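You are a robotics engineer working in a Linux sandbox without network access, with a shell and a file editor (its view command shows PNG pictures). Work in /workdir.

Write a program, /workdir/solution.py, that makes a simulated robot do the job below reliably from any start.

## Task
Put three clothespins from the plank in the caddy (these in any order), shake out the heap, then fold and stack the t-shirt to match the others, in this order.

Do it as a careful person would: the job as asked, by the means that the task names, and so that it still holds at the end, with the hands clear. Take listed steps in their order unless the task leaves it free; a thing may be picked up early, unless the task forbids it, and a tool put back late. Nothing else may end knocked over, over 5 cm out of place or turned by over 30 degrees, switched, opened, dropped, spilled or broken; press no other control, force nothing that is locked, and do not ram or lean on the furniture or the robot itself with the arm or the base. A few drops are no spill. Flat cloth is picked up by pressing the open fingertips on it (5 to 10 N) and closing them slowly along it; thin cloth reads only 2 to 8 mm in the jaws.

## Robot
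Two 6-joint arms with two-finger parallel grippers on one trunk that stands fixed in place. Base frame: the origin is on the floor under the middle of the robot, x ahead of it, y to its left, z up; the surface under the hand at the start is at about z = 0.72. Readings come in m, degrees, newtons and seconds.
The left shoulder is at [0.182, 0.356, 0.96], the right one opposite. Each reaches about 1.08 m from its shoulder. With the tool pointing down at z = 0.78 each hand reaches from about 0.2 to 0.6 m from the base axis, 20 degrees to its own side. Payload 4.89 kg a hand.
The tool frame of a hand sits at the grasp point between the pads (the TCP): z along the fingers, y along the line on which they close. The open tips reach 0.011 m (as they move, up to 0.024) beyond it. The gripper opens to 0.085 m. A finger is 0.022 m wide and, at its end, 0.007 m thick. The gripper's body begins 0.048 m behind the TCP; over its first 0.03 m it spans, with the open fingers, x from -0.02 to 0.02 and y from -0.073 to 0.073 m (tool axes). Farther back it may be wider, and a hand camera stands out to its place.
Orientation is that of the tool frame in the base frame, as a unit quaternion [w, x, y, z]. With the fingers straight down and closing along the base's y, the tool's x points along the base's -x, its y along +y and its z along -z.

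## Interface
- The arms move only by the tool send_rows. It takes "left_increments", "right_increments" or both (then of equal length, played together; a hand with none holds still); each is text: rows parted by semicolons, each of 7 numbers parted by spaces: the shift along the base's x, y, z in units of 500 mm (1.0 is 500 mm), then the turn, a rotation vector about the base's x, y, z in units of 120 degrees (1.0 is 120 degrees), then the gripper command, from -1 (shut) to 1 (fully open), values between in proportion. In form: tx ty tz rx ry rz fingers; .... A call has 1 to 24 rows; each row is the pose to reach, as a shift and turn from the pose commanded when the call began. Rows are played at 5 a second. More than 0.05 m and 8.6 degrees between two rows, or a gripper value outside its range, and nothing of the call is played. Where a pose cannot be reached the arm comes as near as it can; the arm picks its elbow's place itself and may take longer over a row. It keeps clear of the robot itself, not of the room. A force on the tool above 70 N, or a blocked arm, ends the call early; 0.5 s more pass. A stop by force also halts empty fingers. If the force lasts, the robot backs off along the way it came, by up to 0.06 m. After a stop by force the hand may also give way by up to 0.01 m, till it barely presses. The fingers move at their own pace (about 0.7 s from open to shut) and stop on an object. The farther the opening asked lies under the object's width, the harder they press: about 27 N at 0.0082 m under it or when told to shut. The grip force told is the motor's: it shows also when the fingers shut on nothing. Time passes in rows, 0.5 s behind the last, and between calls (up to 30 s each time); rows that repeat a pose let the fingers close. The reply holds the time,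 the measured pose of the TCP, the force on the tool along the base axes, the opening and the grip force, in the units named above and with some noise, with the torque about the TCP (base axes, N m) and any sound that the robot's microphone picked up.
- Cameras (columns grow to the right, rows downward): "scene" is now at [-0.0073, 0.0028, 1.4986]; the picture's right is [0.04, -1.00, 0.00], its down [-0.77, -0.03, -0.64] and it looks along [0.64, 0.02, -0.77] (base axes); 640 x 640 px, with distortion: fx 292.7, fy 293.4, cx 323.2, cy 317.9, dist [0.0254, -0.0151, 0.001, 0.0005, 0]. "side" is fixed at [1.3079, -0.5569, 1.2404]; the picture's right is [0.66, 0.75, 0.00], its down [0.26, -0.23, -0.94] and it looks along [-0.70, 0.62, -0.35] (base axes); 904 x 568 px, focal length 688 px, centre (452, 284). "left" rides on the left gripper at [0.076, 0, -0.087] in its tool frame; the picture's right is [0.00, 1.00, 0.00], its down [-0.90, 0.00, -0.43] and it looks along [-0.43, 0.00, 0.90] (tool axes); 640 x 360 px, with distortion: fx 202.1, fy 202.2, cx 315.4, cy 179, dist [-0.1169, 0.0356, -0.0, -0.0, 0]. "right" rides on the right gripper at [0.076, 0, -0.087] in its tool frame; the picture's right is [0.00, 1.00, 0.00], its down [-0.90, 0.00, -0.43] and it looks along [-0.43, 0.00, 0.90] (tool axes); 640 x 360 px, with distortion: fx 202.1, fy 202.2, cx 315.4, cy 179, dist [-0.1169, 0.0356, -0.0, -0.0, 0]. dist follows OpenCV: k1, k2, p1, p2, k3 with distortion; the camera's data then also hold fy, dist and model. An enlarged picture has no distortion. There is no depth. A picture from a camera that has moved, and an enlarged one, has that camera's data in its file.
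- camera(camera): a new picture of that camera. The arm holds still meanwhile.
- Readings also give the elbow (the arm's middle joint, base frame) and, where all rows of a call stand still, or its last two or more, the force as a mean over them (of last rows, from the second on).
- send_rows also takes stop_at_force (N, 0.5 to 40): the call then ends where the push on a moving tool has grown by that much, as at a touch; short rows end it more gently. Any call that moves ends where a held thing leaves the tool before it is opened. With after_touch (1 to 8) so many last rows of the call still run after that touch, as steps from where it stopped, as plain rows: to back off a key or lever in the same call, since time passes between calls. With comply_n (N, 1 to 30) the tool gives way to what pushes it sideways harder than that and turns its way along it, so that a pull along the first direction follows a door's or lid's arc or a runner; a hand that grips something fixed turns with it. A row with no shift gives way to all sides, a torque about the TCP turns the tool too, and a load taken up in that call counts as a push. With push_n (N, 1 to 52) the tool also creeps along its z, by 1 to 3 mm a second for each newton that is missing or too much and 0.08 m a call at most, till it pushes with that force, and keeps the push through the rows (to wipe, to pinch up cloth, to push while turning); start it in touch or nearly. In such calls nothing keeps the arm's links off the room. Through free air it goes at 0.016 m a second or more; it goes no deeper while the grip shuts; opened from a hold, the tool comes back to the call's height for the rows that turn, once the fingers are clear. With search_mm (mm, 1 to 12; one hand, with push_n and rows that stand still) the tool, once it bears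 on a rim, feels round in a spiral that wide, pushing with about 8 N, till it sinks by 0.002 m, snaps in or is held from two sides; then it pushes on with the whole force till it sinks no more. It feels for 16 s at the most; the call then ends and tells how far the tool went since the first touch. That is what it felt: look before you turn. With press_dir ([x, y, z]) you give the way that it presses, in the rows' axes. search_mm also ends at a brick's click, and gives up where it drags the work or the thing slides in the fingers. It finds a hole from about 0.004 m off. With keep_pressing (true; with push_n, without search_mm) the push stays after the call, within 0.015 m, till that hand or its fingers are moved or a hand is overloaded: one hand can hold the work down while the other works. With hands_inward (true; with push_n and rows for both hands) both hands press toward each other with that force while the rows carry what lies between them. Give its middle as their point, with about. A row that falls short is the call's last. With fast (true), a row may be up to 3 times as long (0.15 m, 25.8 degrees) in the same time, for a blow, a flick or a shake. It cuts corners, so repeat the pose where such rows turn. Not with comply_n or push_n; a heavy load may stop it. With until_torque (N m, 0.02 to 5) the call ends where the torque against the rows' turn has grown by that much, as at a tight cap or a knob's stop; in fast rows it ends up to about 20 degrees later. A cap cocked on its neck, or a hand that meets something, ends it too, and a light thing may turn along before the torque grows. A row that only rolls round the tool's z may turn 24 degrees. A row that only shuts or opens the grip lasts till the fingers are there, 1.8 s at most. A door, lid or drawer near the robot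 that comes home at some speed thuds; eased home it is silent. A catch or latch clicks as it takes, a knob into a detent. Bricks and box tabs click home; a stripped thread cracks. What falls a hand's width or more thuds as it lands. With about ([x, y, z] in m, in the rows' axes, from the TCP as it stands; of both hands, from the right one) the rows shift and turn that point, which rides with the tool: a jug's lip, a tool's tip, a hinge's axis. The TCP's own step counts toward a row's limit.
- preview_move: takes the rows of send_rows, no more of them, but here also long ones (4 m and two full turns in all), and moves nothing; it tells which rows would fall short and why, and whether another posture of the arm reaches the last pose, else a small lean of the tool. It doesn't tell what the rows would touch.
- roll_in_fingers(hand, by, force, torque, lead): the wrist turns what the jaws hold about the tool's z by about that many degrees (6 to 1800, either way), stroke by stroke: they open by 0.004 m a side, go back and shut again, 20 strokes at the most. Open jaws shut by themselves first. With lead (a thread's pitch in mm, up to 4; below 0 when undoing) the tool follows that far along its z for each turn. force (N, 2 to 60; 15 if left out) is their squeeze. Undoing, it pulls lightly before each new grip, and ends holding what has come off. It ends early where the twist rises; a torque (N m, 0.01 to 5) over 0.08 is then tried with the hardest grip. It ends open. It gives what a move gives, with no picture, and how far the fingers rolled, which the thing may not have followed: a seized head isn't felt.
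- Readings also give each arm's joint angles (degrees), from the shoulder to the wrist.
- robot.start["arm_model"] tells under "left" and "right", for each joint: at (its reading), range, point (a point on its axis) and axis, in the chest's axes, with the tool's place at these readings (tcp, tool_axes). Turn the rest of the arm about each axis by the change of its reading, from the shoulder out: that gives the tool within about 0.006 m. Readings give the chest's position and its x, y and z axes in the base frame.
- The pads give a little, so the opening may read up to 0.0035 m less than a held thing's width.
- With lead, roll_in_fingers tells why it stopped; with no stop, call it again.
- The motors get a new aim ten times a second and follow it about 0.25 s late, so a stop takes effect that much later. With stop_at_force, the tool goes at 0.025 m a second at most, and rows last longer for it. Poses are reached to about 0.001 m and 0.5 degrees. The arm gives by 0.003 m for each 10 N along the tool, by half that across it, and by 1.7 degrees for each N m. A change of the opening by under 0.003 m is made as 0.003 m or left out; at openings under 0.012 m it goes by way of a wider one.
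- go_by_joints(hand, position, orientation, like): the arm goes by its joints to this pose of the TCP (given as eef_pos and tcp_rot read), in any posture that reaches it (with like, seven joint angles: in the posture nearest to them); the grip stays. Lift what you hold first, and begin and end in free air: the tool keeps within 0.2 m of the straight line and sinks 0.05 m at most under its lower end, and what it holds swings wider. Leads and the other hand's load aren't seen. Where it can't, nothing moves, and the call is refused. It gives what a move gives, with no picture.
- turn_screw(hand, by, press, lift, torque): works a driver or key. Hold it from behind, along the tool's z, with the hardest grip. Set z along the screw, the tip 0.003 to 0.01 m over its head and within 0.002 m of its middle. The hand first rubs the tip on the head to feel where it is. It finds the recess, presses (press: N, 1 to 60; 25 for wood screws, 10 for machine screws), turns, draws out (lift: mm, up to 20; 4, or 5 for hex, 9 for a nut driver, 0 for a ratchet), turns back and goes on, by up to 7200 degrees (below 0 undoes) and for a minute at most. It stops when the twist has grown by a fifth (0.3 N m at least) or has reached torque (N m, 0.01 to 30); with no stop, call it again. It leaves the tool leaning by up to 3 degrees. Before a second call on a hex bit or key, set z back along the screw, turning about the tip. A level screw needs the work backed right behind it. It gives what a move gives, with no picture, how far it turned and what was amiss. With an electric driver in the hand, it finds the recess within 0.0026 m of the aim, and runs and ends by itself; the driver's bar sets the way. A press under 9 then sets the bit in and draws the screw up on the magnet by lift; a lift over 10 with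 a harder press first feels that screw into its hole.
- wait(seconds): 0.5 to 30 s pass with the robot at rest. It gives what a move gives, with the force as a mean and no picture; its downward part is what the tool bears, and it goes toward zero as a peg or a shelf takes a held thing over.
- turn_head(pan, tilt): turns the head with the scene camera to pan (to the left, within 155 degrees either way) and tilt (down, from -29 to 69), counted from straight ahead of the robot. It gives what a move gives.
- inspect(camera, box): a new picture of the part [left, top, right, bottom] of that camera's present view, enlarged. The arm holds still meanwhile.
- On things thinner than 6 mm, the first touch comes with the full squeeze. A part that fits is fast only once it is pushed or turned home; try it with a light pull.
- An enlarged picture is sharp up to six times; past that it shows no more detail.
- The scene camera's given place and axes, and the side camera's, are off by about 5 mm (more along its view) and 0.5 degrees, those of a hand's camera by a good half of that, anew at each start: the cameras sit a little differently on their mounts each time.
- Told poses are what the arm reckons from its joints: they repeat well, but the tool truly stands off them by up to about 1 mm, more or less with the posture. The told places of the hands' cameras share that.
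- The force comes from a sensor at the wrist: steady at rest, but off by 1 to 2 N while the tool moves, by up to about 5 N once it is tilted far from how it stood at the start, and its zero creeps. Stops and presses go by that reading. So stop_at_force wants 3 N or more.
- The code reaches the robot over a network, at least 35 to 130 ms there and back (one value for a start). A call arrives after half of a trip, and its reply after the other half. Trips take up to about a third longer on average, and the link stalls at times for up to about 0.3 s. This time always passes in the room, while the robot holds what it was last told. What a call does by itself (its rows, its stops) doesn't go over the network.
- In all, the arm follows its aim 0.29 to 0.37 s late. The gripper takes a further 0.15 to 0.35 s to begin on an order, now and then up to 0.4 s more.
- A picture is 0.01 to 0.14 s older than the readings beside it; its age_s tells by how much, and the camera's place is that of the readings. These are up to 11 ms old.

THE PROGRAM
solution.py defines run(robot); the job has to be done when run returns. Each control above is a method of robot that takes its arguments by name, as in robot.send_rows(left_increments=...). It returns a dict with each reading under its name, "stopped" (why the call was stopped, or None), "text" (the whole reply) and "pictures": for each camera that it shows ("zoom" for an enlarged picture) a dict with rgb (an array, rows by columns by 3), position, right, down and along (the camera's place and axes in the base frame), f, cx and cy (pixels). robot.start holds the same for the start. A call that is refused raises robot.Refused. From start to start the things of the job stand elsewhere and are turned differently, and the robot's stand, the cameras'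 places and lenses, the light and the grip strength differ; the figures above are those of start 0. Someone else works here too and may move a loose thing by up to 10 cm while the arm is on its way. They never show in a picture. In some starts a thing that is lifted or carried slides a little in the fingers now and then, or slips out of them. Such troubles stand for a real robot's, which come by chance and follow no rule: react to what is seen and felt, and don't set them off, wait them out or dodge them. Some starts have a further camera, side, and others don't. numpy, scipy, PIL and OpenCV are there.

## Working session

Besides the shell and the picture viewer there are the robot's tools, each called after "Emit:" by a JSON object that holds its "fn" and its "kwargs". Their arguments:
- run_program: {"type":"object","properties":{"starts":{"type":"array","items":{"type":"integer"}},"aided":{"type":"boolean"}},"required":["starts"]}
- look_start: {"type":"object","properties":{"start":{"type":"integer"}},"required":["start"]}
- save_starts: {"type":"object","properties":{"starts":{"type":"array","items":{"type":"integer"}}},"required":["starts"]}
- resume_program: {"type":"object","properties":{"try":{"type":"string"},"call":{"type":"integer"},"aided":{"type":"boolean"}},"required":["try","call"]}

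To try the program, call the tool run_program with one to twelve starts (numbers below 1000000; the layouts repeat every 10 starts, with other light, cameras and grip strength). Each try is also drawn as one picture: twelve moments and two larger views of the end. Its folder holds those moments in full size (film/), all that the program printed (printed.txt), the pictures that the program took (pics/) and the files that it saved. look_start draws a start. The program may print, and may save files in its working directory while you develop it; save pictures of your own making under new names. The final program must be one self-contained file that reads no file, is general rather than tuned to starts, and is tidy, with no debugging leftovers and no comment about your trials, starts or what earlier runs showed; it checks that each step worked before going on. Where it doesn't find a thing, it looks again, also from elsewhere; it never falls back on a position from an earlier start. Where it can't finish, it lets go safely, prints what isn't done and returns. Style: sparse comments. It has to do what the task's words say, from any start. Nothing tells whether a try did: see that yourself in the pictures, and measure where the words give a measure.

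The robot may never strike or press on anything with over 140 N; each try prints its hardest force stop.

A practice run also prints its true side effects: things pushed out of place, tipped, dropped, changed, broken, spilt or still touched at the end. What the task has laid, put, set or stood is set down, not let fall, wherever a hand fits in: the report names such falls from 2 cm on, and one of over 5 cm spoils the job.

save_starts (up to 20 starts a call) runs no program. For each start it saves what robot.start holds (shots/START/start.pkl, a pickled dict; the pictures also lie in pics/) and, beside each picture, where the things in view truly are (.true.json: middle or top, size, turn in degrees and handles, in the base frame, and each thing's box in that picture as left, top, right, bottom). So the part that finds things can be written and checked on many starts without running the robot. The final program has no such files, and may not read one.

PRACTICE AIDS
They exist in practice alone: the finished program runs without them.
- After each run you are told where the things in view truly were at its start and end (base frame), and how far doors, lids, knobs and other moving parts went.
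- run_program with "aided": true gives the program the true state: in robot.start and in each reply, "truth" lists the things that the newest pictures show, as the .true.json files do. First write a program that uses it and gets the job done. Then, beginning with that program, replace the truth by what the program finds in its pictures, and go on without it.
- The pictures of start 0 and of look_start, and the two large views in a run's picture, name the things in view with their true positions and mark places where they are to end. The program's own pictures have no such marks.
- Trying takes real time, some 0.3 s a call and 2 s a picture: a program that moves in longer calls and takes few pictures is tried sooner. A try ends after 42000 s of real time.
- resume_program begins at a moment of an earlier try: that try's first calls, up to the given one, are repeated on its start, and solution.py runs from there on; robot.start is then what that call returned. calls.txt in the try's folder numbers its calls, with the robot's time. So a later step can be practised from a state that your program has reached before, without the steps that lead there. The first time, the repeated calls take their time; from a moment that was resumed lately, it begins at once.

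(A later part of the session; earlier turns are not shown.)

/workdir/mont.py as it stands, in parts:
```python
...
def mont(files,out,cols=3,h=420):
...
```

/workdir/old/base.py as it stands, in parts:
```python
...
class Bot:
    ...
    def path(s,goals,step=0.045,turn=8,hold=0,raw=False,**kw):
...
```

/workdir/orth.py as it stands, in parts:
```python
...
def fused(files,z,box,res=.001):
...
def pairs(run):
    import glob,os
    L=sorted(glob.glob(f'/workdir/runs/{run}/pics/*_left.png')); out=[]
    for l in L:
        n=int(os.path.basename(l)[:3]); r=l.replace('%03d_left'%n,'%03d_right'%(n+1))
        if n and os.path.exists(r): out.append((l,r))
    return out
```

```bash
cd /workdir; cat src/d_shirt.py src/e_fold.py src/x_debug.py
```

```text
BODY_WIDTH, BODY_LENGTH, SLEEVE_SPAN, SLEEVE_AT = 0.475, 0.68, 0.69, 0.51
JAW = 0.046


class Shirt:
    """Shakes the heap out, lays it face down, folds it and stacks it."""

    def __init__(self, rig, scene):
        self.rig, self.scene = rig, scene
        self.outer = 'left' if scene.heap[1] > scene.pile.centre[1] else 'right'
        self.inner, self.side = OTHER[self.outer], SIDE[self.outer]
        table = scene.table
        self.near = table.centre[0] - table.length / 2
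        self.end = table.centre[1] + self.side * table.width / 2
        blocked = np.vstack([scene.caddy.corners(), scene.plank.corners()])[:, 1]
        self.limit = self.side * (self.side * blocked).max()
        self.middle = (self.end + self.limit) / 2
        self.grid = Grid(table, 0.003, 0.01)
        self.free = scene.pile.distance(self.grid.xy) > 0.07
        self.spot = self.plan_spot()
        self.points, self.ink = None, 0.0

    def plan_spot(self):
        """Middle of the hem and direction of a flat shirt that is clear of things and within reach."""
        scene = self.scene
        x, y, angle = (a.ravel() for a in np.meshgrid(self.near + np.arange(0.02, 0.2, 0.01),
                                                      self.middle + np.arange(-0.25, 0.25, 0.01), np.arange(-35, 36, 2.5)))
        hem, along = np.stack([x, y], -1), toward(angle)

        def at(ahead, aside):
            return hem + ahead * along + aside * left_of(along)

        def over(value):
            return np.maximum(value, 0)

        cost = 0.0004 * np.abs(angle) + 0.1 * x
        for hand, s in SIDE.items():
            for ahead in np.arange(0, 0.63, 0.05):
                edge = at(ahead, s * BODY_WIDTH / 2)
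                cost += 2 * over(scene.table.distance(edge) + 0.025)
            cost += 0.5 * over(scene.table.distance(at(SLEEVE_AT, s * SLEEVE_SPAN / 2)) + 0.01)
            cost += 2 * over(0.36 - norm(at(0.03, -s * 0.085) - AXIS[hand]))
            cost += 2 * over(scene.table.distance(at(BODY_LENGTH, s * 0.12)) + 0.02)
            cost += 2 * over(norm(at(BODY_LENGTH, s * 0.22) - AXIS[hand]) - 0.99)
            cost += over(norm(at(0.58, s * 0.1) - AXIS[hand]) - 0.95)
            cost += 4 * over(0.3 - norm(at(0, s * 0.22) - AXIS[hand]))
        cost += 2 * over(norm(at(0.33, 0) - AXIS[self.inner]) - 0.92)
        for thing, body_weight, sleeve_weight in ((scene.caddy, 4, 2), (scene.plank, 0.6, 0.1)):
            corners = thing.corners()
            rim = np.vstack([corners, (corners + np.roll(corners, 1, 0)) / 2])[:, None] - hem
            ahead, aside = (rim * along).sum(-1), -self.side * (rim * left_of(along)).sum(-1)
            sleeve = np.interp(ahead, [0.34, 0.39, SLEEVE_AT, 0.64, 0.72], [0, 0.27, SLEEVE_SPAN / 2, 0.24, 0])
            cost += body_weight * over((BODY_WIDTH / 2 + 0.03 - aside) * (ahead < 0.7)).max(0)
            cost += sleeve_weight * over(sleeve + 0.025 - aside).max(0)
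        return Box(hem[cost.argmin()], along[cost.argmin()], 0, BODY_WIDTH)

    def see(self, hands, z=TABLE_Z + 0.004):
        """The cloth on the table, from the cameras of these hands."""
        mask, self.ink = False, 0.0
        for hand in hands:
            colours = self.grid.warp(self.rig.picture(hand), z)
            seen = cloth_mask(colours) & self.free
            mask = mask | seen
            self.ink = max(self.ink, print_area(colours, seen, self.grid.cell))
        parts = blobs(mask, 400)
        if not parts:
            raise Trouble('the shirt is not in sight')
        self.points = self.grid.xy[parts[0]]
        return self.points

    def hover(self, hand, xy, yaw, height=0.3):
        """A pose from which the hand's camera has xy in the clear middle of its view."""
        yaw = self.rig.nearest_yaw(hand, yaw, xy)
        return to(xy + (0.05 - 0.1 * height) * toward(yaw), TABLE_Z + height, yaw, (0, 0), OPEN)

    def overview(self, centre, along, *before, spread=0.19, height=0.42, z=TABLE_Z + 0.004):
        """Both hands look down on the garment, each from its own side."""
        poses = {}
        for hand, s in SIDE.items():
            xy = centre + s * spread * left_of(along)
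            xy = AXIS[hand] + unit(xy - AXIS[hand]) * min(norm(xy - AXIS[hand]), 0.86)
            poses[hand] = to(xy, TABLE_Z + height, heading(along) - 90 * s, (0, 0), OPEN)
        self.rig.move(*before, poses)
        return self.see(HANDS, z)

    def pinch(self, edges, jaw=JAW, slack=20, sweep=True, depth=0.002, yaws=None):
        """Takes up cloth at {hand: (edge point, way into the cloth)}; tells whether every hand has some."""
        rig, poses, ways = self.rig, {}, {}
        turns = np.arange(-slack, slack + 1, 5.0)
        for hand, (edge, inward) in edges.items():
            xy = edge + (jaw / 2 - 0.007) * inward
            on_plank = self.scene.plank.distance(xy + np.outer([-0.5, 0, 0.5], inward) * jaw).min() < 0.008
            z = (self.scene.plank_z if on_plank else TABLE_Z) - depth
            if yaws:
                options, penalties = yaws[hand] + turns, 0.7 * np.abs(turns)
            else:
                options = (wrap(heading(inward) + 90, 180) + np.array([-180, 0, 180])[:, None] + turns).ravel()
                penalties = 0.7 * np.abs(np.tile(turns, 3)) + 0.1 * np.abs(options - rig.pose[hand][3])
            poses[hand], cost = grip_pose(hand, xy, z, options, penalties)
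            if cost > 250:
                raise Trouble('the cloth is out of reach')
            closing = toward(poses[hand][3] + 90)
            ways[hand] = closing * np.sign(closing @ inward) * (jaw / 2 - 0.003) * sweep

        def leg(up, share, gap, **options):
            return {h: to(p[:2] + share * ways[h], p[2] + up, p[3], p[4:6], gap) for h, p in poses.items()} | options

        # The hand follows the closing, so that the finger on the cloth stands still and the shirt stays put.
        rig.move(leg(0.09, 0, jaw), leg(0.045, 0, jaw), leg(0.018, 0, jaw), leg(0.006, 0, jaw), leg(0, 0, jaw, rows=2),
                 leg(0, 0.35, 0.65 * jaw), leg(0, 0.7, 0.3 * jaw), leg(0.001, 1, 0.01), leg(0.001, 1, 0), leg(0.001, 1, 0))
        return all(rig.holds(hand) for hand in edges)

    def let_go(self, hands, gap=0.05, up=0.08):
        """The legs that open these hands and lift them off."""
        return [{h: to(gap=gap) for h in hands}, {h: to(z=self.rig.pose[h][2] + up) for h in hands} | {'pace': 0.04}]

    def take(self, find, thickest=0.02, **options):
        """Pinches where find() says, with a new look and a firmer press after a miss."""
        for attempt in range(3):
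            edges = find()
            looked = {hand: self.rig.pose[hand].copy() for hand in edges}
            if self.pinch(edges, depth=0.002 + 0.0012 * attempt, **options):
                if attempt or all(self.rig.gap(hand) < thickest for hand in edges):
                    return
            self.rig.move(*self.let_go(edges), looked)
        raise Trouble('the fingers get no hold of the cloth')

    def pair(self, centre, across, width, z, yaws=None, **options):
        """Both hands on a line that runs from the right one to the left one."""
        return {hand: to(centre + s * width / 2 * across, z, yaws and yaws[hand], (0, 0)) for hand, s in SIDE.items()} | options

    def span(self):
        return norm(self.rig.pose['left'][:3] - self.rig.pose['right'][:3])

    def tauten(self, centre, across, z, width, most):
        """Draws the hands apart until the cloth between them is just taut; gives that width."""
        def tension():
            return (self.rig.force('right') - self.rig.force('left'))[:2] @ across / 2

        slack, step = tension(), 0.05
        while width < most:
            width, step = width + step, 0.03
            self.rig.move(self.pair(centre, across, width, z, rows=2))
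            pull = tension() - slack
            if pull > 1.2:
                return width - min(max(pull - 2.5, 0) / 150, 0.04)
        return width

    @staticmethod
    def shake(leg, z, stroke=0.08):
        """Legs for two sharp strokes down from z and back."""
        return [leg(z - down) for down in (stroke, 0, stroke, 0, 0)]

    def hang_up(self):
        """The outer hand lifts the heap by its farthest corner, shakes it and trails its lowest tip on the table."""
        rig, hand = self.rig, self.outer
        rig.move({hand: self.hover(hand, self.scene.heap, 0, 0.42)})

        def corner():
            points = self.see([hand], TABLE_Z + 0.015)
            score = norm(points - points.mean(0)) - np.maximum(norm(points - AXIS[hand]) - 0.95, 0)
            return {hand: tip_of(points, score - 5 * np.maximum(self.scene.table.distance(points) + 0.02, 0))}

        self.take(corner, jaw=0.06, slack=40, thickest=OPEN)
        top = np.array([self.near + 0.14, self.limit + self.side * 0.16])
        top[0] = max(top[0], AXIS[hand][0] + np.sqrt(max(0.5 ** 2 - (top[1] - AXIS[hand][1]) ** 2, 0)))
        way = unit(np.array([self.near + 0.66, self.end - self.side * 0.1]) - top)
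        yaw = rig.nearest_yaw(hand, heading(top - AXIS[hand]), top)
        start = rig.pose[hand][:2]
        rig.move({hand: to(z=TABLE_Z + 0.06), 'pace': 0.03}, {hand: to(start + 0.3 * (top - start), 1.15), 'pace': CARRY},
                 {hand: to(top, 1.6, yaw, 45 * arm_plane(hand, top))}, *self.shake(lambda z: {hand: to(z=z)}, 1.6))
        tip = top + 0.1 * way
        rig.move({hand: to(top + 0.1 * way, 1.49), 'pace': CARRY}, {hand: to(top + 0.35 * way, 1.31), 'pace': CARRY},
                 {hand: to(top + 0.58 * way, 1.2, tilt=20 * way), 'pace': CARRY},
                 {self.inner: self.hover(self.inner, tip, heading(way) + 90, 0.25)})

        def lowest():
            points = self.see([self.inner])
            return {self.inner: tip_of(points, -(points @ way))}

        self.take(lowest, slack=45, thickest=0.009)

    def open_diagonal(self):
        """Stretches the shirt between two opposite corners, lays it down and takes the corner that trails."""
        rig, outer, inner = self.rig, self.outer, self.inner
        across, y = np.array([0.0, 1.0]), self.middle + self.side * 0.03
        centre, width = np.array([self.near + 0.45, y]), min(self.span(), 0.66)
        yaws = {hand: rig.nearest_yaw(hand, 0, centre + s * 0.35 * across) for hand, s in SIDE.items()}
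        rig.move({inner: to(z=TABLE_Z + 0.06), 'pace': 0.03}, self.pair(centre, across, width, 1.36, yaws),
                 *self.shake(lambda z: self.pair(centre, across, width, z), 1.36))
        width = self.tauten(centre, across, 1.36, width, 0.76)
        first, last = np.array([self.near + 0.62, y]), np.array([self.near + 0.08, y])
        low = self.pair(last, across, width - 0.02, TABLE_Z + 0.04, pace=0.06)
        low[inner][2] += 0.1
        rig.move(*self.shake(lambda z: self.pair(centre, across, width, z), 1.36)[:-1],
                 self.pair(first, across, width, 1.24, pace=CARRY), low)
        far = np.array([self.near + 0.48, y - self.side * 0.05])
        rig.move(*self.let_go([outer]), {outer: self.hover(outer, far, 90, 0.28)})

        def trailing():
            points = self.see([outer])
            return {outer: tip_of(points, points @ toward(-12 * self.side))}

        self.take(trailing, slack=45, thickest=0.009)

    def front_shows(self, centre, across, width, z):
        """Whether the print of the hanging shirt faces the robot."""
        aside, drop = np.arange(-width / 2, width / 2 + 0.1, 0.003), np.arange(0.02, 0.5, 0.003)
        line = centre + self.side * aside[:, None] * across
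        points = np.dstack([np.tile(line, (len(drop), 1, 1)), np.tile(z - drop[:, None], len(aside))])
        colours = sample(self.rig.picture('scene'), points)
        red = redness(colours)
        return print_area(colours, (red > np.median(red) - 0.2) & (colours[..., 0] > 35), 0.003) > 0.0006

    def lay_by_side(self):
        """Lays the shirt, held along one side, face down and aslant, so that each hand can get at a hem corner."""
        rig = self.rig
        inward = min(-self.side * self.limit - 0.05, 0.66 - self.side * self.end, 0.3)
        slant = np.clip(np.degrees(np.arcsin(np.clip((inward + 0.23) / BODY_WIDTH, 0, 1))), 5, 28)
        along = toward(self.side * (90 - slant))
        across, outward = self.side * along, -self.side * left_of(along)
        far_corner = np.array([max(self.near + 0.05, 0.32) + BODY_WIDTH * outward[0] - 0.01, -self.side * inward])
        self.hem = Box(far_corner - BODY_WIDTH / 2 * outward, along, 0, BODY_WIDTH)
        width = self.span()
        far = far_corner + along * (width / 2 + 0.02)
        centre = far - 0.2 * outward
        yaws = {h: rig.nearest_yaw(h, heading(across), centre + s * width / 2 * across) for h, s in SIDE.items()}
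        rig.move({self.outer: to(z=TABLE_Z + 0.06), 'pace': 0.03}, self.pair(centre, across, width - 0.04, 1.4, yaws),
                 *self.shake(lambda z: self.pair(centre, across, width - 0.04, z), 1.4))
        width = self.tauten(centre, across, 1.4, width - 0.04, 0.68)
        near = far - 0.45 * outward
        first, last = (far + 0.04 * outward, near) if self.front_shows(centre, across, width, 1.4) else (near - 0.06 * outward, far)
        rig.move(*self.shake(lambda z: self.pair(centre, across, width, z), 1.4)[:-1],
                 self.pair(first, across, width, 1.27, pace=CARRY), self.pair(first, across, width, 1.22),
                 self.pair(last, across, width, TABLE_Z + 0.03, pace=0.06))
        self.overview(far_corner - 0.23 * outward + 0.2 * along, toward(self.side * 30), *self.let_go(HANDS))

    def hem_corners(self):
        hem, score = find_hem(self.points, BODY_WIDTH)
        if score < 0.6:
            raise Trouble('no hem to be seen')
        local, edges = hem.local(self.points), {}
        for hand, s in SIDE.items():
            close = norm(local - [0, s * BODY_WIDTH / 2]) < 0.1
            corner = self.points[close][np.argsort(local[close] @ [-1, s])[-4:]].mean(0)
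            edges[hand] = (corner - s * 0.022 * left_of(hem.along) - 0.002 * hem.along, hem.along)
        return hem, edges

    def lay_by_hem(self):
        """Lifts the shirt by both hem corners, shakes it and lays it out flat with the hem toward the robot."""
        rig, spot = self.rig, self.spot
        looks = iter([lambda: None, lambda: self.see(HANDS), lambda: self.see(HANDS)])

        def corners():
            next(looks)()
            return self.hem_corners()[1]

        angle = heading(self.hem_corners()[0].along)
        self.take(corners, slack=30, yaws={h: angle - 90 * s for h, s in SIDE.items()})
        across, width = left_of(spot.along), min(self.span() + 0.01, BODY_WIDTH - 0.025)
        yaws = {h: heading(spot.along) - 90 * s for h, s in SIDE.items()}
        centre, top = spot.at(0.42), TABLE_Z + BODY_LENGTH
        between = (rig.pose['left'][:2] + rig.pose['right'][:2] + 2 * centre) / 4
        rig.move({h: to(z=TABLE_Z + 0.06) for h in HANDS} | {'pace': 0.03},
                 self.pair(between, toward((angle + heading(spot.along)) / 2 + 90), width - 0.01, 1.15, pace=CARRY),
< truncated lines 266-320 >
...n SIDE.items()
                    if s * sides[int(s > 0)] > self.scene.pile.width / 2 + 0.05}

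        def sleeves():
            local, edges = frame.local(self.points), {}
            upper = local[:, 0] > 0.4
            for hand, s in SIDE.items():
                on_table = 5 * np.maximum(self.scene.table.distance(self.points[upper]) + 0.012, 0)
                tip, _ = tip_of(self.points[upper], s * local[upper, 1] - on_table - 0.1 * np.abs(local[upper, 0] - SLEEVE_AT))
                if s * frame.local(tip)[1] > self.scene.pile.width / 2 + 0.05:
                    edges[hand] = (tip, -s * across)
            return edges

        for find in self.fold_order(hem_edges, sleeves):
            edges = find()
            if edges:
                self.fold_in(frame, edges)
                self.overview(frame.at(0.34), frame.along, height=0.3)

    def fold_order(self, hem_edges, sleeves):
        return hem_edges, sleeves, hem_edges, sleeves

    def fold_up(self, frame):
        """Turns the hem end of the strip over toward the collar."""
        rig, along = self.rig, frame.along
        looks = iter([lambda: None, lambda: self.see(HANDS), lambda: self.see(HANDS)])

        def corners():
            next(looks)()
            local, edges = frame.local(self.points), {}
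            sides = outline(local, 0.05)
            for hand, s in SIDE.items():
                aside = sides[int(s > 0)] - s * 0.04
                edges[hand] = (frame.at(np.percentile(local[np.abs(local[:, 1] - aside) < 0.012, 0], 0.5), aside), along)
            self.grips = edges
            return edges

        self.take(corners, slack=0, yaws={h: heading(along) - 90 * s for h, s in SIDE.items()})
        local = frame.local(self.points)
        collar = np.mean([local[np.abs(local[:, 1] - s * 0.1) < 0.02, 0].max() for s in (1, -1)])
        fold = collar - (self.scene.pile.length - 0.005)
        arcs = []
        for hand in HANDS:
            held = frame.local(self.grips[hand][0])[0] + JAW - 0.012
            end = frame.at(2 * fold - held - 0.014, frame.local(rig.pose[hand][:2])[1])
            arcs.append(self.turn_over(hand, end, TABLE_Z + 0.04, -20 * along))
        count = min(map(len, arcs))
        rig.move(*[a | b for a, b in zip(arcs[0][-count:], arcs[1][-count:])], {h: to() for h in HANDS})
        self.overview(frame.at(0.5), along, *self.let_go(HANDS, 0.04), height=0.3, z=TABLE_Z + 0.015)

    def stack(self, frame):
        """Lifts the folded shirt by its fold, and lays it on the pile collar first, which turns it face up."""
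        rig, hand, pile, along = self.rig, self.inner, self.scene.pile, frame.along
        looks = iter([lambda: None, lambda: self.see(HANDS), lambda: self.see(HANDS)])
        turn = wrap(heading(pile.along) - heading(along))
        yaw = heading(along) - 90 * SIDE[hand]
        if abs(turn) > 90:
            turn = 180 * SIDE[hand] + wrap(turn + 180)

        def fold_edge():
            next(looks)()
            local = frame.local(self.points)
            start = np.percentile(local[:, 0], 1)
            aside = outline(local, start + 0.06).mean()
            self.length = np.percentile(local[:, 0], 99.5) - start
            return {hand: (frame.at(local[np.abs(local[:, 1] - aside) < 0.03, 0].min(), aside), along)}

        xy = np.array([0.5, self.end])
        park = to(xy, 1.15, heading(xy - AXIS[self.outer]) - 60 * self.side)
        rig.move({self.outer: park})
        self.take(fold_edge, jaw=0.06, slack=25, thickest=OPEN, yaws={hand: yaw})
        length = self.length - 0.04
        start = rig.pose[hand].copy()
        legs = [{hand: to(start[:2] + length * (1 - np.cos(a)) * along, TABLE_Z + length * np.sin(a)), 'pace': LAY}
                for a in np.radians([20, 40, 60])]
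        top = self.scene.pile_z
        first, last = pile.at(-pile.length / 2 - 0.02), pile.at(pile.length / 2 - 0.035)
        rig.move(*legs, {hand: to(start[:2] + 0.6 * length * along, top + length + 0.08, tilt=(0, 0)), 'pace': LAY},
                 {hand: to(first, yaw=start[3] + turn), 'pace': 0.07}, {hand: to(), 'rows': 3})
        rig.move({hand: to(first, top + length + 0.01), 'pace': 0.035},
                 {hand: to(last, top + 0.035, tilt=-25 * pile.along), 'pace': 0.035}, {hand: to()})
        back = -0.08 * finger_axis(rig.sent[hand][4:6])
        rig.move({hand: to(gap=0.05)}, {hand: to(last + back[:2], top + 0.045 + back[2]), 'pace': 0.03},
                 {hand: self.hover(hand, pile.at(-0.05), 90, 0.4)})

    def do(self):
        self.hang_up()
        self.open_diagonal()
        self.lay_by_side()
        self.lay_by_hem()
        frame, score = self.flat_frame()
        self.fold_sides(frame)
        self.fold_up(frame)
        self.stack(frame)


NECK = 0.158
class Fold(Shirt):
    def see(self, hands, z=TABLE_Z + 0.004):
        mask, ink = False, 0.0
        for hand in hands:
            colours = self.grid.warp(self.rig.picture(hand), z)
            seen = cloth_mask(colours) & self.free
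            mask, ink = mask | seen, np.maximum(ink, ink_of(colours, seen, self.grid.cell))
        parts = blobs(mask, 400)
        if not parts:
            raise Trouble('the shirt is not in sight')
        self.points = self.grid.xy[parts[0]]
        self.chest, self.ink = find_print(ink * parts[0], self.grid, self.points.mean(0))
        return self.points

    def lay_across(self, width, way):
        rig = self.rig
        across = toward(90 - self.side * way * 13)
        ahead = -way * left_of(across)
        corner = np.array([self.near + (0.57 if way > 0 else 0.17), self.middle - self.side * 0.31])
        last = corner + self.side * width / 2 * across
        yaws = {h: rig.nearest_yaw(h, heading(across), last) for h in HANDS}
        first = last - 0.64 * ahead
        rig.move(self.pair(first, across, width, 1.36, yaws, pace=CARRY), self.pair(first, across, width, 1.3),
                 self.pair(last - 0.46 * ahead, across, width, 1.19, pace=0.06),
                 self.pair(last, across, width, TABLE_Z + 0.03, pace=0.06))
        self.overview(np.array([self.near + 0.37, self.middle]), toward(0), *self.let_go(HANDS))

    def ridge(self, spots, closing, jaw, depth=0.002, pitch=None):
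        rig, poses = self.rig, {}
        for hand, xy in spots.items():
            poses[hand], cost = grip_pose(hand, xy, TABLE_Z - depth, np.array([closing[hand]]), np.zeros(1), *([(pitch[hand],)] if pitch else []))
        def leg(up, gap, **options):
            return {h: to(p[:2], p[2] + up, p[3], p[4:6], gap) for h, p in poses.items()} | options
        rig.move(leg(0.09, jaw), leg(0.045, jaw), leg(0.018, jaw), leg(0.006, jaw), leg(0, jaw, rows=2),
                 leg(0, 0.65 * jaw), leg(0, 0.3 * jaw), leg(0.001, 0.01), leg(0.001, 0), leg(0.001, 0))
        return all(rig.holds(hand) for hand in spots)

    def take_fold_line(self, way, jaw=0.045):
        f = self.chest
        s = np.sign(left_of(f.along)[0] * way)
        local = f.local(self.points)
        line = local[np.abs(local[:, 1] - s * 0.143) < 0.012, 0]
        ends = sorted([f.at(line.min() + 0.018, s * 0.143), f.at(line.max() - 0.016, s * 0.143)], key=lambda p: -p[1])
        across = unit(ends[0] - ends[1])
        log('ends', ends)
        return self.ridge(dict(zip(HANDS, ends)), {h: heading(across) - 90 - 90 * k for h, k in SIDE.items()}, jaw)

    def drape(self, way, h0=0.305, x=0.53, more=0.04):
        rig = self.rig
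        across, ahead = np.array([0.0, 1.0]), np.array([way, 0.0])
        width = self.span()
        yaws = {h: -90 * k for h, k in SIDE.items()}
        centre = np.array([x, self.middle - self.side * 0.0])
        def at(u, z, **options):
            return self.pair(centre + u * ahead, across, width, TABLE_Z + z, yaws, **options)
        rig.move({h: to(z=TABLE_Z + 0.06) for h in HANDS} | {'pace': 0.03}, at(0.16, 0.66, pace=CARRY),
                 *self.shake(lambda z: at(0.16, z), 0.66, 0.06))
        width += more
        rig.move(at(0.16, 0.66, rows=2), at(0.16, 0.66))
        self.peek('hang')
        rig.move(at(0.16, 0.56), at(-0.08, h0 + 0.03, pace=LAY), at(-0.17, h0, pace=0.035), at(-0.14, h0 - 0.005))
        self.peek('turn')
        last = at(0.135, 0.022, pace=0.035)
        for h in HANDS:
            last[h][4:6] = -45 * ahead
        rig.move(last, {h: to() for h in HANDS})
        self.peek('laid')
        self.overview(centre, toward(0), *self.withdraw(), z=TABLE_Z + 0.01)

    def withdraw(self, gap=0.025):
        rig = self.rig
        back = {h: rig.pose[h][:3] - 0.05 * finger_axis(rig.sent[h][4:6]) for h in HANDS}
        return [{h: to(gap=gap) for h in HANDS}, {h: to(back[h][:2], back[h][2]) for h in HANDS} | {'pace': 0.025},
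                {h: to(z=back[h][2] + 0.06) for h in HANDS}]

    def take_cross_line(self, jaw=0.05):
        f = self.chest
        local = f.local(self.points)
        ahead = local[np.abs(local[:, 1]) < 0.1, 0].min() + 0.365
        sides = outline(local, ahead)
        log('sides', sides, [outline(local, a) for a in (-0.08, 0.05, 0.3, 0.4)])
        spots = {'left': f.at(ahead, sides[1] - 0.018), 'right': f.at(ahead, sides[0] + 0.018)}
        return self.ridge(spots, {h: heading(f.along) - 90 for h in HANDS}, jaw, pitch={'left': 17, 'right': -10})

    def put(self, pile, top, more=0.01):
        rig = self.rig
        width, across = self.span() + more, left_of(pile.along)
        yaws = {h: heading(pile.along) - 90 for h in HANDS}
        def at(u, z, **options):
            leg = self.pair(pile.at(u), across, width, top + z, yaws, **options)
            for h, s in SIDE.items():
                leg[h][4:6] = -s * 14 * across
            return leg
        rig.move({h: to(z=TABLE_Z + 0.06) for h in HANDS} | {'pace': 0.03}, {h: to(z=TABLE_Z + 0.42) for h in HANDS} | {'pace': LAY})
        rig.move(at(-0.186, 0.42, pace=LAY, rows=8), at(-0.186, 0.42, rows=2))
        self.peek('turned')
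        last = at(0.17, 0.025, pace=0.035)
        for h in HANDS:
            last[h][4:6] -= 45 * pile.along
        rig.move(at(-0.186, 0.36, pace=0.035), last, {h: to() for h in HANDS})
        self.overview(pile.centre, toward(0), *self.withdraw(0.035), z=top + 0.015, height=0.33)
import time
def log(*a):
    with open('log.txt','a') as f: print(*a,file=f)
np.set_printoptions(precision=3,suppress=True,linewidth=200)
class Timed:
    def __init__(s,r): s.r=r; s.start=r.start; s.Refused=r.Refused; s.t=r.start.get('time_s',0); s.n=0; s.truth=r.start.get('truth',[]); s.k=0
    def __getattr__(s,k):
        def f(**kw):
            t=time.time(); o=getattr(s.r,k)(**kw); s.n+=1
            T=o.get('time_s',s.t); x=''
            if 'truth' in o and k in('camera','inspect'): s.truth=o['truth']
            if k=='send_rows':
                n=max(len(v.split(';')) for q,v in kw.items() if q.endswith('increments'))
                x='rows %d '%n+' '.join('%s %s F%s g%.4f/%.0f'%(h[0],np.array(o[h+'_eef_pos']),np.array(o[h+'_force']),o[h+'_finger_gap'],o[h+'_gripper_force']) for h in HANDS if h+'_increments' in kw)
                if o['stopped']: x+=' STOP '+o['stopped']
                tx=o.get('text','')
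                for l in tx.split('\n'):
                    if any(w in l for w in('short','sound','heard','slow','nearest')): x+=' | '+l[:200]
            log('  [%d %s w%.0f t%.1f+%.1f] %s'%(s.n,k[:4],time.time()-t,s.t,T-s.t,x)); s.t=T
            return o
        return f
def shirt_truth(r):
    for t in r.truth:
        if t['name']=='orange t-shirt': log('   truth',{k:v for k,v in t.items() if k not in('name','box')})
def snap(rig,tag,pts,cam='scene'):
    r=rig.robot; c=rig.picture(cam); uv=project(c,np.array(pts,float)); h,w=c['rgb'].shape[:2]
    lo=np.clip(uv.min(0)-5,0,[w-20,h-20]); hi=np.clip(uv.max(0)+5,20,[w,h])
    z=r.inspect(camera=cam,box=[int(lo[0]),int(lo[1]),int(hi[0]),int(hi[1])])['pictures']['zoom']
    r.k+=1; cv2.imwrite('d%02d_%s.jpg'%(r.k,tag),z['rgb'][...,::-1]); log('snap',r.k,tag); shirt_truth(r)
def trace(cls,*names):
    for n in names:
        def mk(n,f):
            def g(self,*a,**k):
                log('>',n,*[x for x in a if not callable(x) and not isinstance(x,Box)],k or ''); o=f(self,*a,**k)
                if o is not None: log('<',n,[vars(x) if isinstance(x,Box) else x for x in o] if isinstance(o,tuple) else o)
                return o
            return g
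        setattr(cls,n,mk(n,getattr(cls,n)))
def debug_see(Shirt):
    see=Shirt.see; pic=Rig.picture; keep=[]
    def picture(self,c):
        p=pic(self,c); keep.append(p); return p
    Rig.picture=picture
    def see2(self,hands,z=TABLE_Z+0.004):
        keep.clear()
        try: return see(self,hands,z)
        finally:
            r=self.rig.robot; ims=[]
            if self.points is not None:
                m=np.zeros(self.grid.xy.shape[:2],np.uint8); ij=np.round((self.points-self.grid.xy[0,0])/self.grid.cell).astype(int).clip(0,np.array(m.shape)-1); m[ij[:,0],ij[:,1]]=1
                cs,_=cv2.findContours(m,cv2.RETR_LIST,cv2.CHAIN_APPROX_NONE)
                for p in keep:
                    im=self.grid.warp(p,z).astype(np.uint8)[...,::-1].copy(); cv2.drawContours(im,cs,-1,(0,160,0),1); im=im[::-1,::-1]
                    ims.append(im[:,-290:] if self.side<0 else im[:,:290])
                r.k+=1
                if ims: cv2.imwrite('d%02d_see.jpg'%r.k,np.vstack(ims))
                log('see',r.k,hands,'area %.3f ink %.5f'%(len(self.points)*self.grid.cell**2,self.ink)); shirt_truth(r)
    Shirt.see=see2
# heap, near, end, caddy, plank, pile
LAYOUTS={0:((.668,-.204),.31,-.39,(.521,.262,-140),(.85,.435,0),(.933,.692,4)),1:((.589,-.317),.21,-.5,(.489,.235,23),(.759,.293,-1),(.838,.592,0)),
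2:((.626,-.714),.25,-.85,(.59,-.027,172),(.766,-.028,0),(.851,.253,4)),3:((.785,.112),.255,.31,(.655,-.36,-108),(.545,-.52,0),(.508,-.81,183)),
4:((.687,-.353),.3,-.5,(.762,.195,64),(.86,.295,-4),(.925,.583,1)),5:((.586,-.268),.3,-.46,(.701,.299,126),(.85,.375,0),(.93,.63,0)),
6:((.784,.017),.26,.2,(.835,-.808,100),(.581,-.614,1),(.474,-.88,181)),7:((.627,-.486),.26,-.65,(.48,.06,-13),(.81,.16,5),(.84,.44,7)),
8:((.693,-.237),.31,-.39,(.458,.45,-15),(.834,.417,-6),(.917,.71,1)),9:((.596,-.39),.22,-.5,(.617,.219,-69),(.764,.318,-7),(.812,.601,8))}
class Known:
    def __init__(s,k):
        h,n,e,c,p,q=LAYOUTS[k]; s.k=k; s.heap=np.array(h); s.table=Box((n+.415,e-np.sign(e)*.645),(1,0),.83,1.29)
        s.caddy=Box(c[:2],toward(c[2]),.13,.14); s.plank=Box(p[:2],toward(p[2]),.32,.15); s.pile=Box(q[:2],toward(q[2]),.372,.286); s.plank_z=.734; s.pile_z=.773
def layout(robot):
    c=[t for t in robot.start['truth'] if t['name']=='orange t-shirt'][0]['centre']
    return min(LAYOUTS,key=lambda k:np.hypot(*(np.array(LAYOUTS[k][0])-c[:2])))
def ticket():
    import os
    for i in range(99):
        try: os.mkdir('/tmp/ticket/%d'%i); return i
        except FileExistsError: pass
```

Emit:
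{"fn": "resume_program", "kwargs": {"try": "006_start8", "call": 23, "aided": true}}

```text
start 8: the program ran to its end; ended at 126 s after 28 calls; force stops 0; side effects: none; picture: runs/014_start8/film.png
truly, at the start (base frame, m): clothespin middle [1.018, 0.379, 0.729], turned -94.0 degrees; peg tub top [0.458, 0.45, 0.724], turned -15.0 degrees; clothespin middle [0.862, 0.458, 0.742], turned 105.0 degrees; clothespin middle [0.888, 0.24, 0.728], turned -157.0 degrees; orange t-shirt middle [0.693, -0.237, 0.764], its own corners (two of the hem, then the upper outer ends) [[0.788, -0.236, 0.724], [0.681, -0.256, 0.722], [0.783, -0.115, 0.732], [0.757, -0.302, 0.721]], the middle of its top edge [0.586, -0.198, 0.724], 12% lying open; caddy middle [0.458, 0.45, 0.742], turned -15.0 degrees; plank middle [0.834, 0.417, 0.727], turned 84.0 degrees
truly, at the end (base frame, m): clothespin middle [1.018, 0.379, 0.729], turned -94.0 degrees; peg tub top [0.458, 0.45, 0.724], turned -15.0 degrees; clothespin middle [0.862, 0.458, 0.742], turned 105.0 degrees; clothespin middle [0.891, 0.239, 0.728], turned -156.0 degrees; orange t-shirt middle [0.63, 0.0, 0.735], its own corners (two of the hem, then the upper outer ends) [[0.501, -0.039, 0.731], [0.503, 0.129, 0.735], [0.552, 0.055, 0.728], [0.52, -0.026, 0.731]], the middle of its top edge [0.446, -0.005, 0.739], 29% lying open
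124.6
```

```bash
cd /workdir; ls runs/014_start8; cat runs/014_start8/log.txt | cut -c1-260; cat orth.py mont.py
```

```text
calls.txt
d01_see.jpg
d02_see.jpg
d03_turned.jpg
d04_turned_s.jpg
d05_see.jpg
d06_done.jpg
d07_done_s.jpg
film
film.png
log.txt
pics
printed.txt
solution.py
> lay_across 0.496831339054093 1 
  [1 send w203 t61.5+6.3] rows 22 l [0.88  0.278 0.774] F[ 0.2 -0.9  0.3] g0.0035/36 r [ 0.987 -0.207  0.774] F[-0.3  1.3  0.5] g0.0032/7
  [2 send w44 t67.8+3.9] rows 7 l [0.681 0.159 1.164] F[0.3 0.  0.3] g0.0851/0 r [ 0.68  -0.222  1.163] F[ 0.2 -0.2  0.7] g0.0851/0
  [3 came w2 t71.7+0.0] 
  [4 came w2 t71.7+0.0] 
see 1 ('left', 'right') area 0.310 ink 0.68594
   truth {'centre': [0.672, -0.044, 0.724], 'corners': [[0.442, -0.283, 0.722], [1.013, -0.22, 0.73], [0.897, 0.303, 0.731], [0.497, 0.294, 0.722]], 'top_z': 0.752, 'own_corners': [[0.904, 0.294, 0.728], [0.521, 0.281, 0.722], [0.421, -0.166, 0.721], [1.013, -
ends [array([0.805, 0.265]), array([ 0.795, -0.298])]
> ridge {'left': array([0.805, 0.265]), 'right': array([ 0.795, -0.298])} {'left': np.float64(-90.96473105613273), 'right': np.float64(89.03526894386727)} 0.06 
  [5 send w149 t71.7+6.8] rows 13 l [0.807 0.266 0.747] F[ 0.7 -0.7  7.6] g0.0035/36 r [ 0.797 -0.298  0.747] F[-0.8  0.1  8.6] g0.0048/22
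< ridge True
> drape 1 
  [6 send w121 t78.5+4.0] rows 16 l [0.683 0.251 1.403] F[0.6 0.  0.4] g0.0035/36 r [ 0.683 -0.313  1.403] F[-0.2  0.9 -0.1] g0.0048/22
  [7 send w177 t82.5+6.6] rows 24 l [0.606 0.28  0.836] F[-0.1 -0.4 -0.3] g0.0035/36 r [ 0.598 -0.343  0.828] F[0.4 1.  0.3] g0.0048/22
  [8 send w52 t89.1+1.6] rows 4 l [0.678 0.28  0.763] F[-0.3 -0.2 -0.2] g0.0035/36 r [ 0.663 -0.344  0.763] F[-0.4  0.7  0.4] g0.0045/22
  [9 send w68 t90.7+3.5] rows 7 l [0.53  0.158 1.163] F[0.3 0.1 0.2] g0.0851/0 r [ 0.53  -0.222  1.164] F[-0.1 -0.1  0.6] g0.0851/0
  [10 came w3 t94.2+0.0] 
  [11 came w2 t94.2+0.0] 
see 2 ('left', 'right') area 0.182 ink 0.66719
   truth {'centre': [0.544, -0.06, 0.727], 'corners': [[0.417, -0.347, 0.733], [0.674, -0.352, 0.727], [0.686, 0.293, 0.727], [0.384, 0.295, 0.728]], 'top_z': 0.748, 'own_corners': [[0.585, 0.292, 0.722], [0.409, 0.301, 0.722], [0.624, -0.205, 0.721], [0.477, 
  [12 send w6 t94.2+2.1] rows 5 l [0.53  0.158 1.163] F[0.  0.2 0. ] g0.0851/0 r [ 0.53  -0.222  1.164] F[-0.3  0.   0.8] g0.0851/0
  [13 send w5 t96.3+1.8] rows 5 l [0.53  0.158 1.163] F[-0.2  0.1 -0.1] g0.0851/0 r [ 0.53  -0.222  1.164] F[-0.2  0.1  0.7] g0.0851/0
  [14 send w5 t98.1+1.9] rows 5 l [0.53  0.158 1.163] F[ 0.4  0.2 -0.1] g0.0851/0 r [ 0.53  -0.222  1.164] F[ 0.3 -0.2  0.6] g0.0851/0
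sides [-0.125  0.147] [array([-0.137,  0.126]), array([-0.128,  0.137]), array([-0.126,  0.156]), array([-0.124,  0.166])]
> ridge {'left': array([ 0.459, -0.01 ]), 'right': array([ 0.618, -0.016])} {'left': np.float64(-2.471164697673771), 'right': np.float64(-2.471164697673771)} 0.065 {'pitch': {'left': 20, 'right': -28}}
  [15 send w327 t100.0+10.6] rows 16 l [ 0.451 -0.009  0.75 ] F[ 1.4  0.7 11.9] g0.0067/22 r [ 0.631 -0.017  0.75 ] F[-0.3 -1.7 12.8] g0.0064/20
< ridge True
> put 0.72 
  [16 send w175 t110.6+4.9] rows 20 l [0.415 0.095 1.162] F[ 0.  -0.3  0.2] g0.0064/22 r [ 0.414 -0.103  1.155] F[0.3 1.1 1.8] g0.0051/36
  [17 came w6 t115.5+0.0] 
  [18 insp w5 t115.5+0.0] 
snap 3 turned
   truth {'centre': [0.412, 0.003, 0.99], 'corners': [[0.422, -0.132, 1.117], [0.444, 0.134, 1.041], [0.398, 0.132, 1.094], [0.386, -0.12, 1.086]], 'top_z': 1.166, 'own_corners': [[0.441, -0.024, 0.844], [0.415, 0.113, 0.843], [0.424, 0.055, 0.896], [0.384, 0.
  [19 came w6 t115.5+0.0] 
  [20 insp w5 t115.5+0.0] 
snap 4 turned_s
   truth {'centre': [0.411, 0.004, 0.991], 'corners': [[0.422, -0.132, 1.117], [0.441, 0.136, 1.054], [0.375, 0.116, 0.863], [0.392, -0.127, 1.109]], 'top_z': 1.166, 'own_corners': [[0.441, -0.022, 0.844], [0.409, 0.112, 0.844], [0.42, 0.054, 0.896], [0.382, 0
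  [21 send w144 t115.5+4.7] rows 17 l [0.778 0.094 0.766] F[-0.9 -0.2  0.7] g0.0064/22 r [ 0.777 -0.103  0.76 ] F[-1.2  1.2  3.6] g0.0048/36
  [22 send w77 t120.2+4.4] rows 15 l [0.601 0.191 1.073] F[-0.1 -0.5  0. ] g0.0851/0 r [ 0.6   -0.19   1.074] F[ 0.2 -0.3  0.3] g0.0851/0
  [23 came w2 t124.6+0.0] 
  [24 came w1 t124.6+0.0] 
see 5 ('left', 'right') area 0.101 ink 0.68859
   truth {'centre': [0.63, 0.0, 0.735], 'corners': [[0.461, -0.133, 0.729], [0.776, -0.139, 0.749], [0.788, 0.138, 0.724], [0.454, 0.118, 0.723]], 'top_z': 0.769, 'own_corners': [[0.501, -0.039, 0.731], [0.503, 0.129, 0.735], [0.552, 0.055, 0.728], [0.52, -0.0
  [25 came w2 t124.6+0.0] 
  [26 insp w2 t124.6+0.0] 
snap 6 done
   truth {'centre': [0.63, 0.0, 0.735], 'corners': [[0.461, -0.133, 0.729], [0.776, -0.139, 0.749], [0.788, 0.138, 0.724], [0.454, 0.118, 0.723]], 'top_z': 0.769, 'own_corners': [[0.501, -0.039, 0.731], [0.503, 0.129, 0.735], [0.552, 0.055, 0.728], [0.52, -0.0
  [27 came w2 t124.6+0.0] 
  [28 insp w2 t124.6+0.0] 
snap 7 done_s
   truth {'centre': [0.63, 0.0, 0.735], 'corners': [[0.461, -0.133, 0.729], [0.776, -0.139, 0.749], [0.788, 0.138, 0.724], [0.454, 0.118, 0.723]], 'top_z': 0.769, 'own_corners': [[0.501, -0.039, 0.731], [0.503, 0.129, 0.735], [0.552, 0.055, 0.728], [0.52, -0.0
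import sys; from lib import *; from mont import mont
def fused(files,z,box,res=.001):
    x0,x1,y0,y1=box; ims=[];ws=[]
    for f in files:
        c=loadpic(f); im=ortho(c,z,x0,x1,y0,y1,res).astype(np.float32)
        xs=np.arange(x1,x0,-res); ys=np.arange(y1,y0,-res); X,Y=np.meshgrid(xs,ys,indexing='ij')
        d=np.hypot(X-c['position'][0],Y-c['position'][1]); ok=cv2.erode((im[...,0]>85).astype(np.uint8)|(cv2.morphologyEx((im[...,0]>85).astype(np.uint8),cv2.MORPH_CLOSE,np.ones((15,15),np.uint8))),np.ones((9,9),np.uint8))
        ims.append(im); ws.append(ok*10-d)
    k=np.argmax(ws,0); im=np.take_along_axis(np.array(ims),k[None,...,None],0)[0].astype(np.uint8)[...,::-1].copy()
    for x in np.arange(.1,1.3,.05):
        for y in np.arange(-1.2,1,.05): cv2.circle(im,(int(round((y1-y)/res)),int(round((x1-x)/res))),1+(abs(x*10-round(x*10))<.01 and abs(y*10-round(y*10))<.01),(255,255,255),-1)
    return im
def pairs(run):
    import glob,os
    L=sorted(glob.glob(f'/workdir/runs/{run}/pics/*_left.png')); out=[]
    for l in L:
        n=int(os.path.basename(l)[:3]); r=l.replace('%03d_left'%n,'%03d_right'%(n+1))
        if n and os.path.exists(r): out.append((l,r))
    return out
import sys,cv2,numpy as np
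def mont(files,out,cols=3,h=420):
    ims=[]
    for f in files:
        im=cv2.imread(f) if isinstance(f,str) else f
        im=cv2.resize(im,(int(im.shape[1]*h/im.shape[0]),h),interpolation=cv2.INTER_AREA)
        if isinstance(f,str): cv2.putText(im,f.split('/')[-1][:-4],(4,16),0,.55,(0,255,255),1,cv2.LINE_AA)
        ims.append(im)
    rows=[np.hstack(ims[i:i+cols]) for i in range(0,len(ims),cols)]
    W=max(r.shape[1] for r in rows)
    cv2.imwrite(out,np.vstack([np.pad(r,((0,0),(0,W-r.shape[1]),(0,0))) for r in rows]))
if __name__=='__main__':
    mont(sys.argv[3:],'v/m.jpg',int(sys.argv[1]),int(sys.argv[2]))
```

View /workdir/runs/014_start8/film.png

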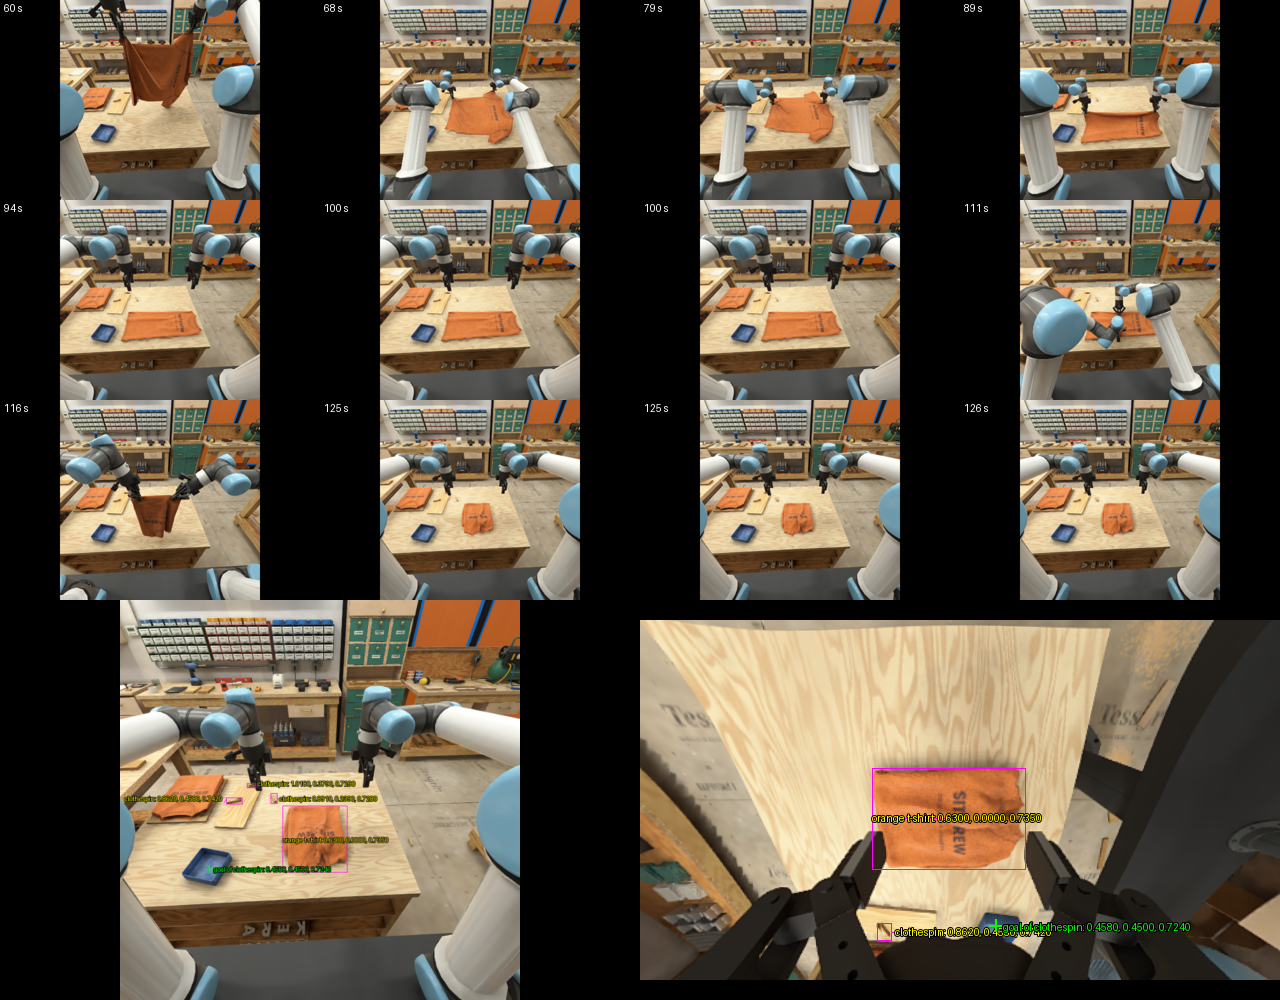

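```bash
cd /workdir; cat > /tmp/o.py <<'E'
import sys; sys.path.insert(0,'/workdir')
from orth import *
P=pairs('014_start8'); print(P)
a=fused(P[-1],0.735,(0.38,0.85,-0.22,0.22),0.0007)
b=fused(P[-2],0.73,(0.33,0.75,-0.4,0.36),0.0011)
mont([a,b,'runs/014_start8/d03_turned.jpg','runs/014_start8/d04_turned_s.jpg','runs/014_start8/d06_done.jpg','runs/014_start8/d07_done_s.jpg'],'v/m.jpg',2,520)
E
python3 /tmp/o.py
```

```text
[('/workdir/runs/014_start8/pics/037_left.png', '/workdir/runs/014_start8/pics/038_right.png'), ('/workdir/runs/014_start8/pics/047_left.png', '/workdir/runs/014_start8/pics/048_right.png'), ('/workdir/runs/014_start8/pics/063_left.png', '/workdir/runs/014_start8/pics/064_right.png')]
```

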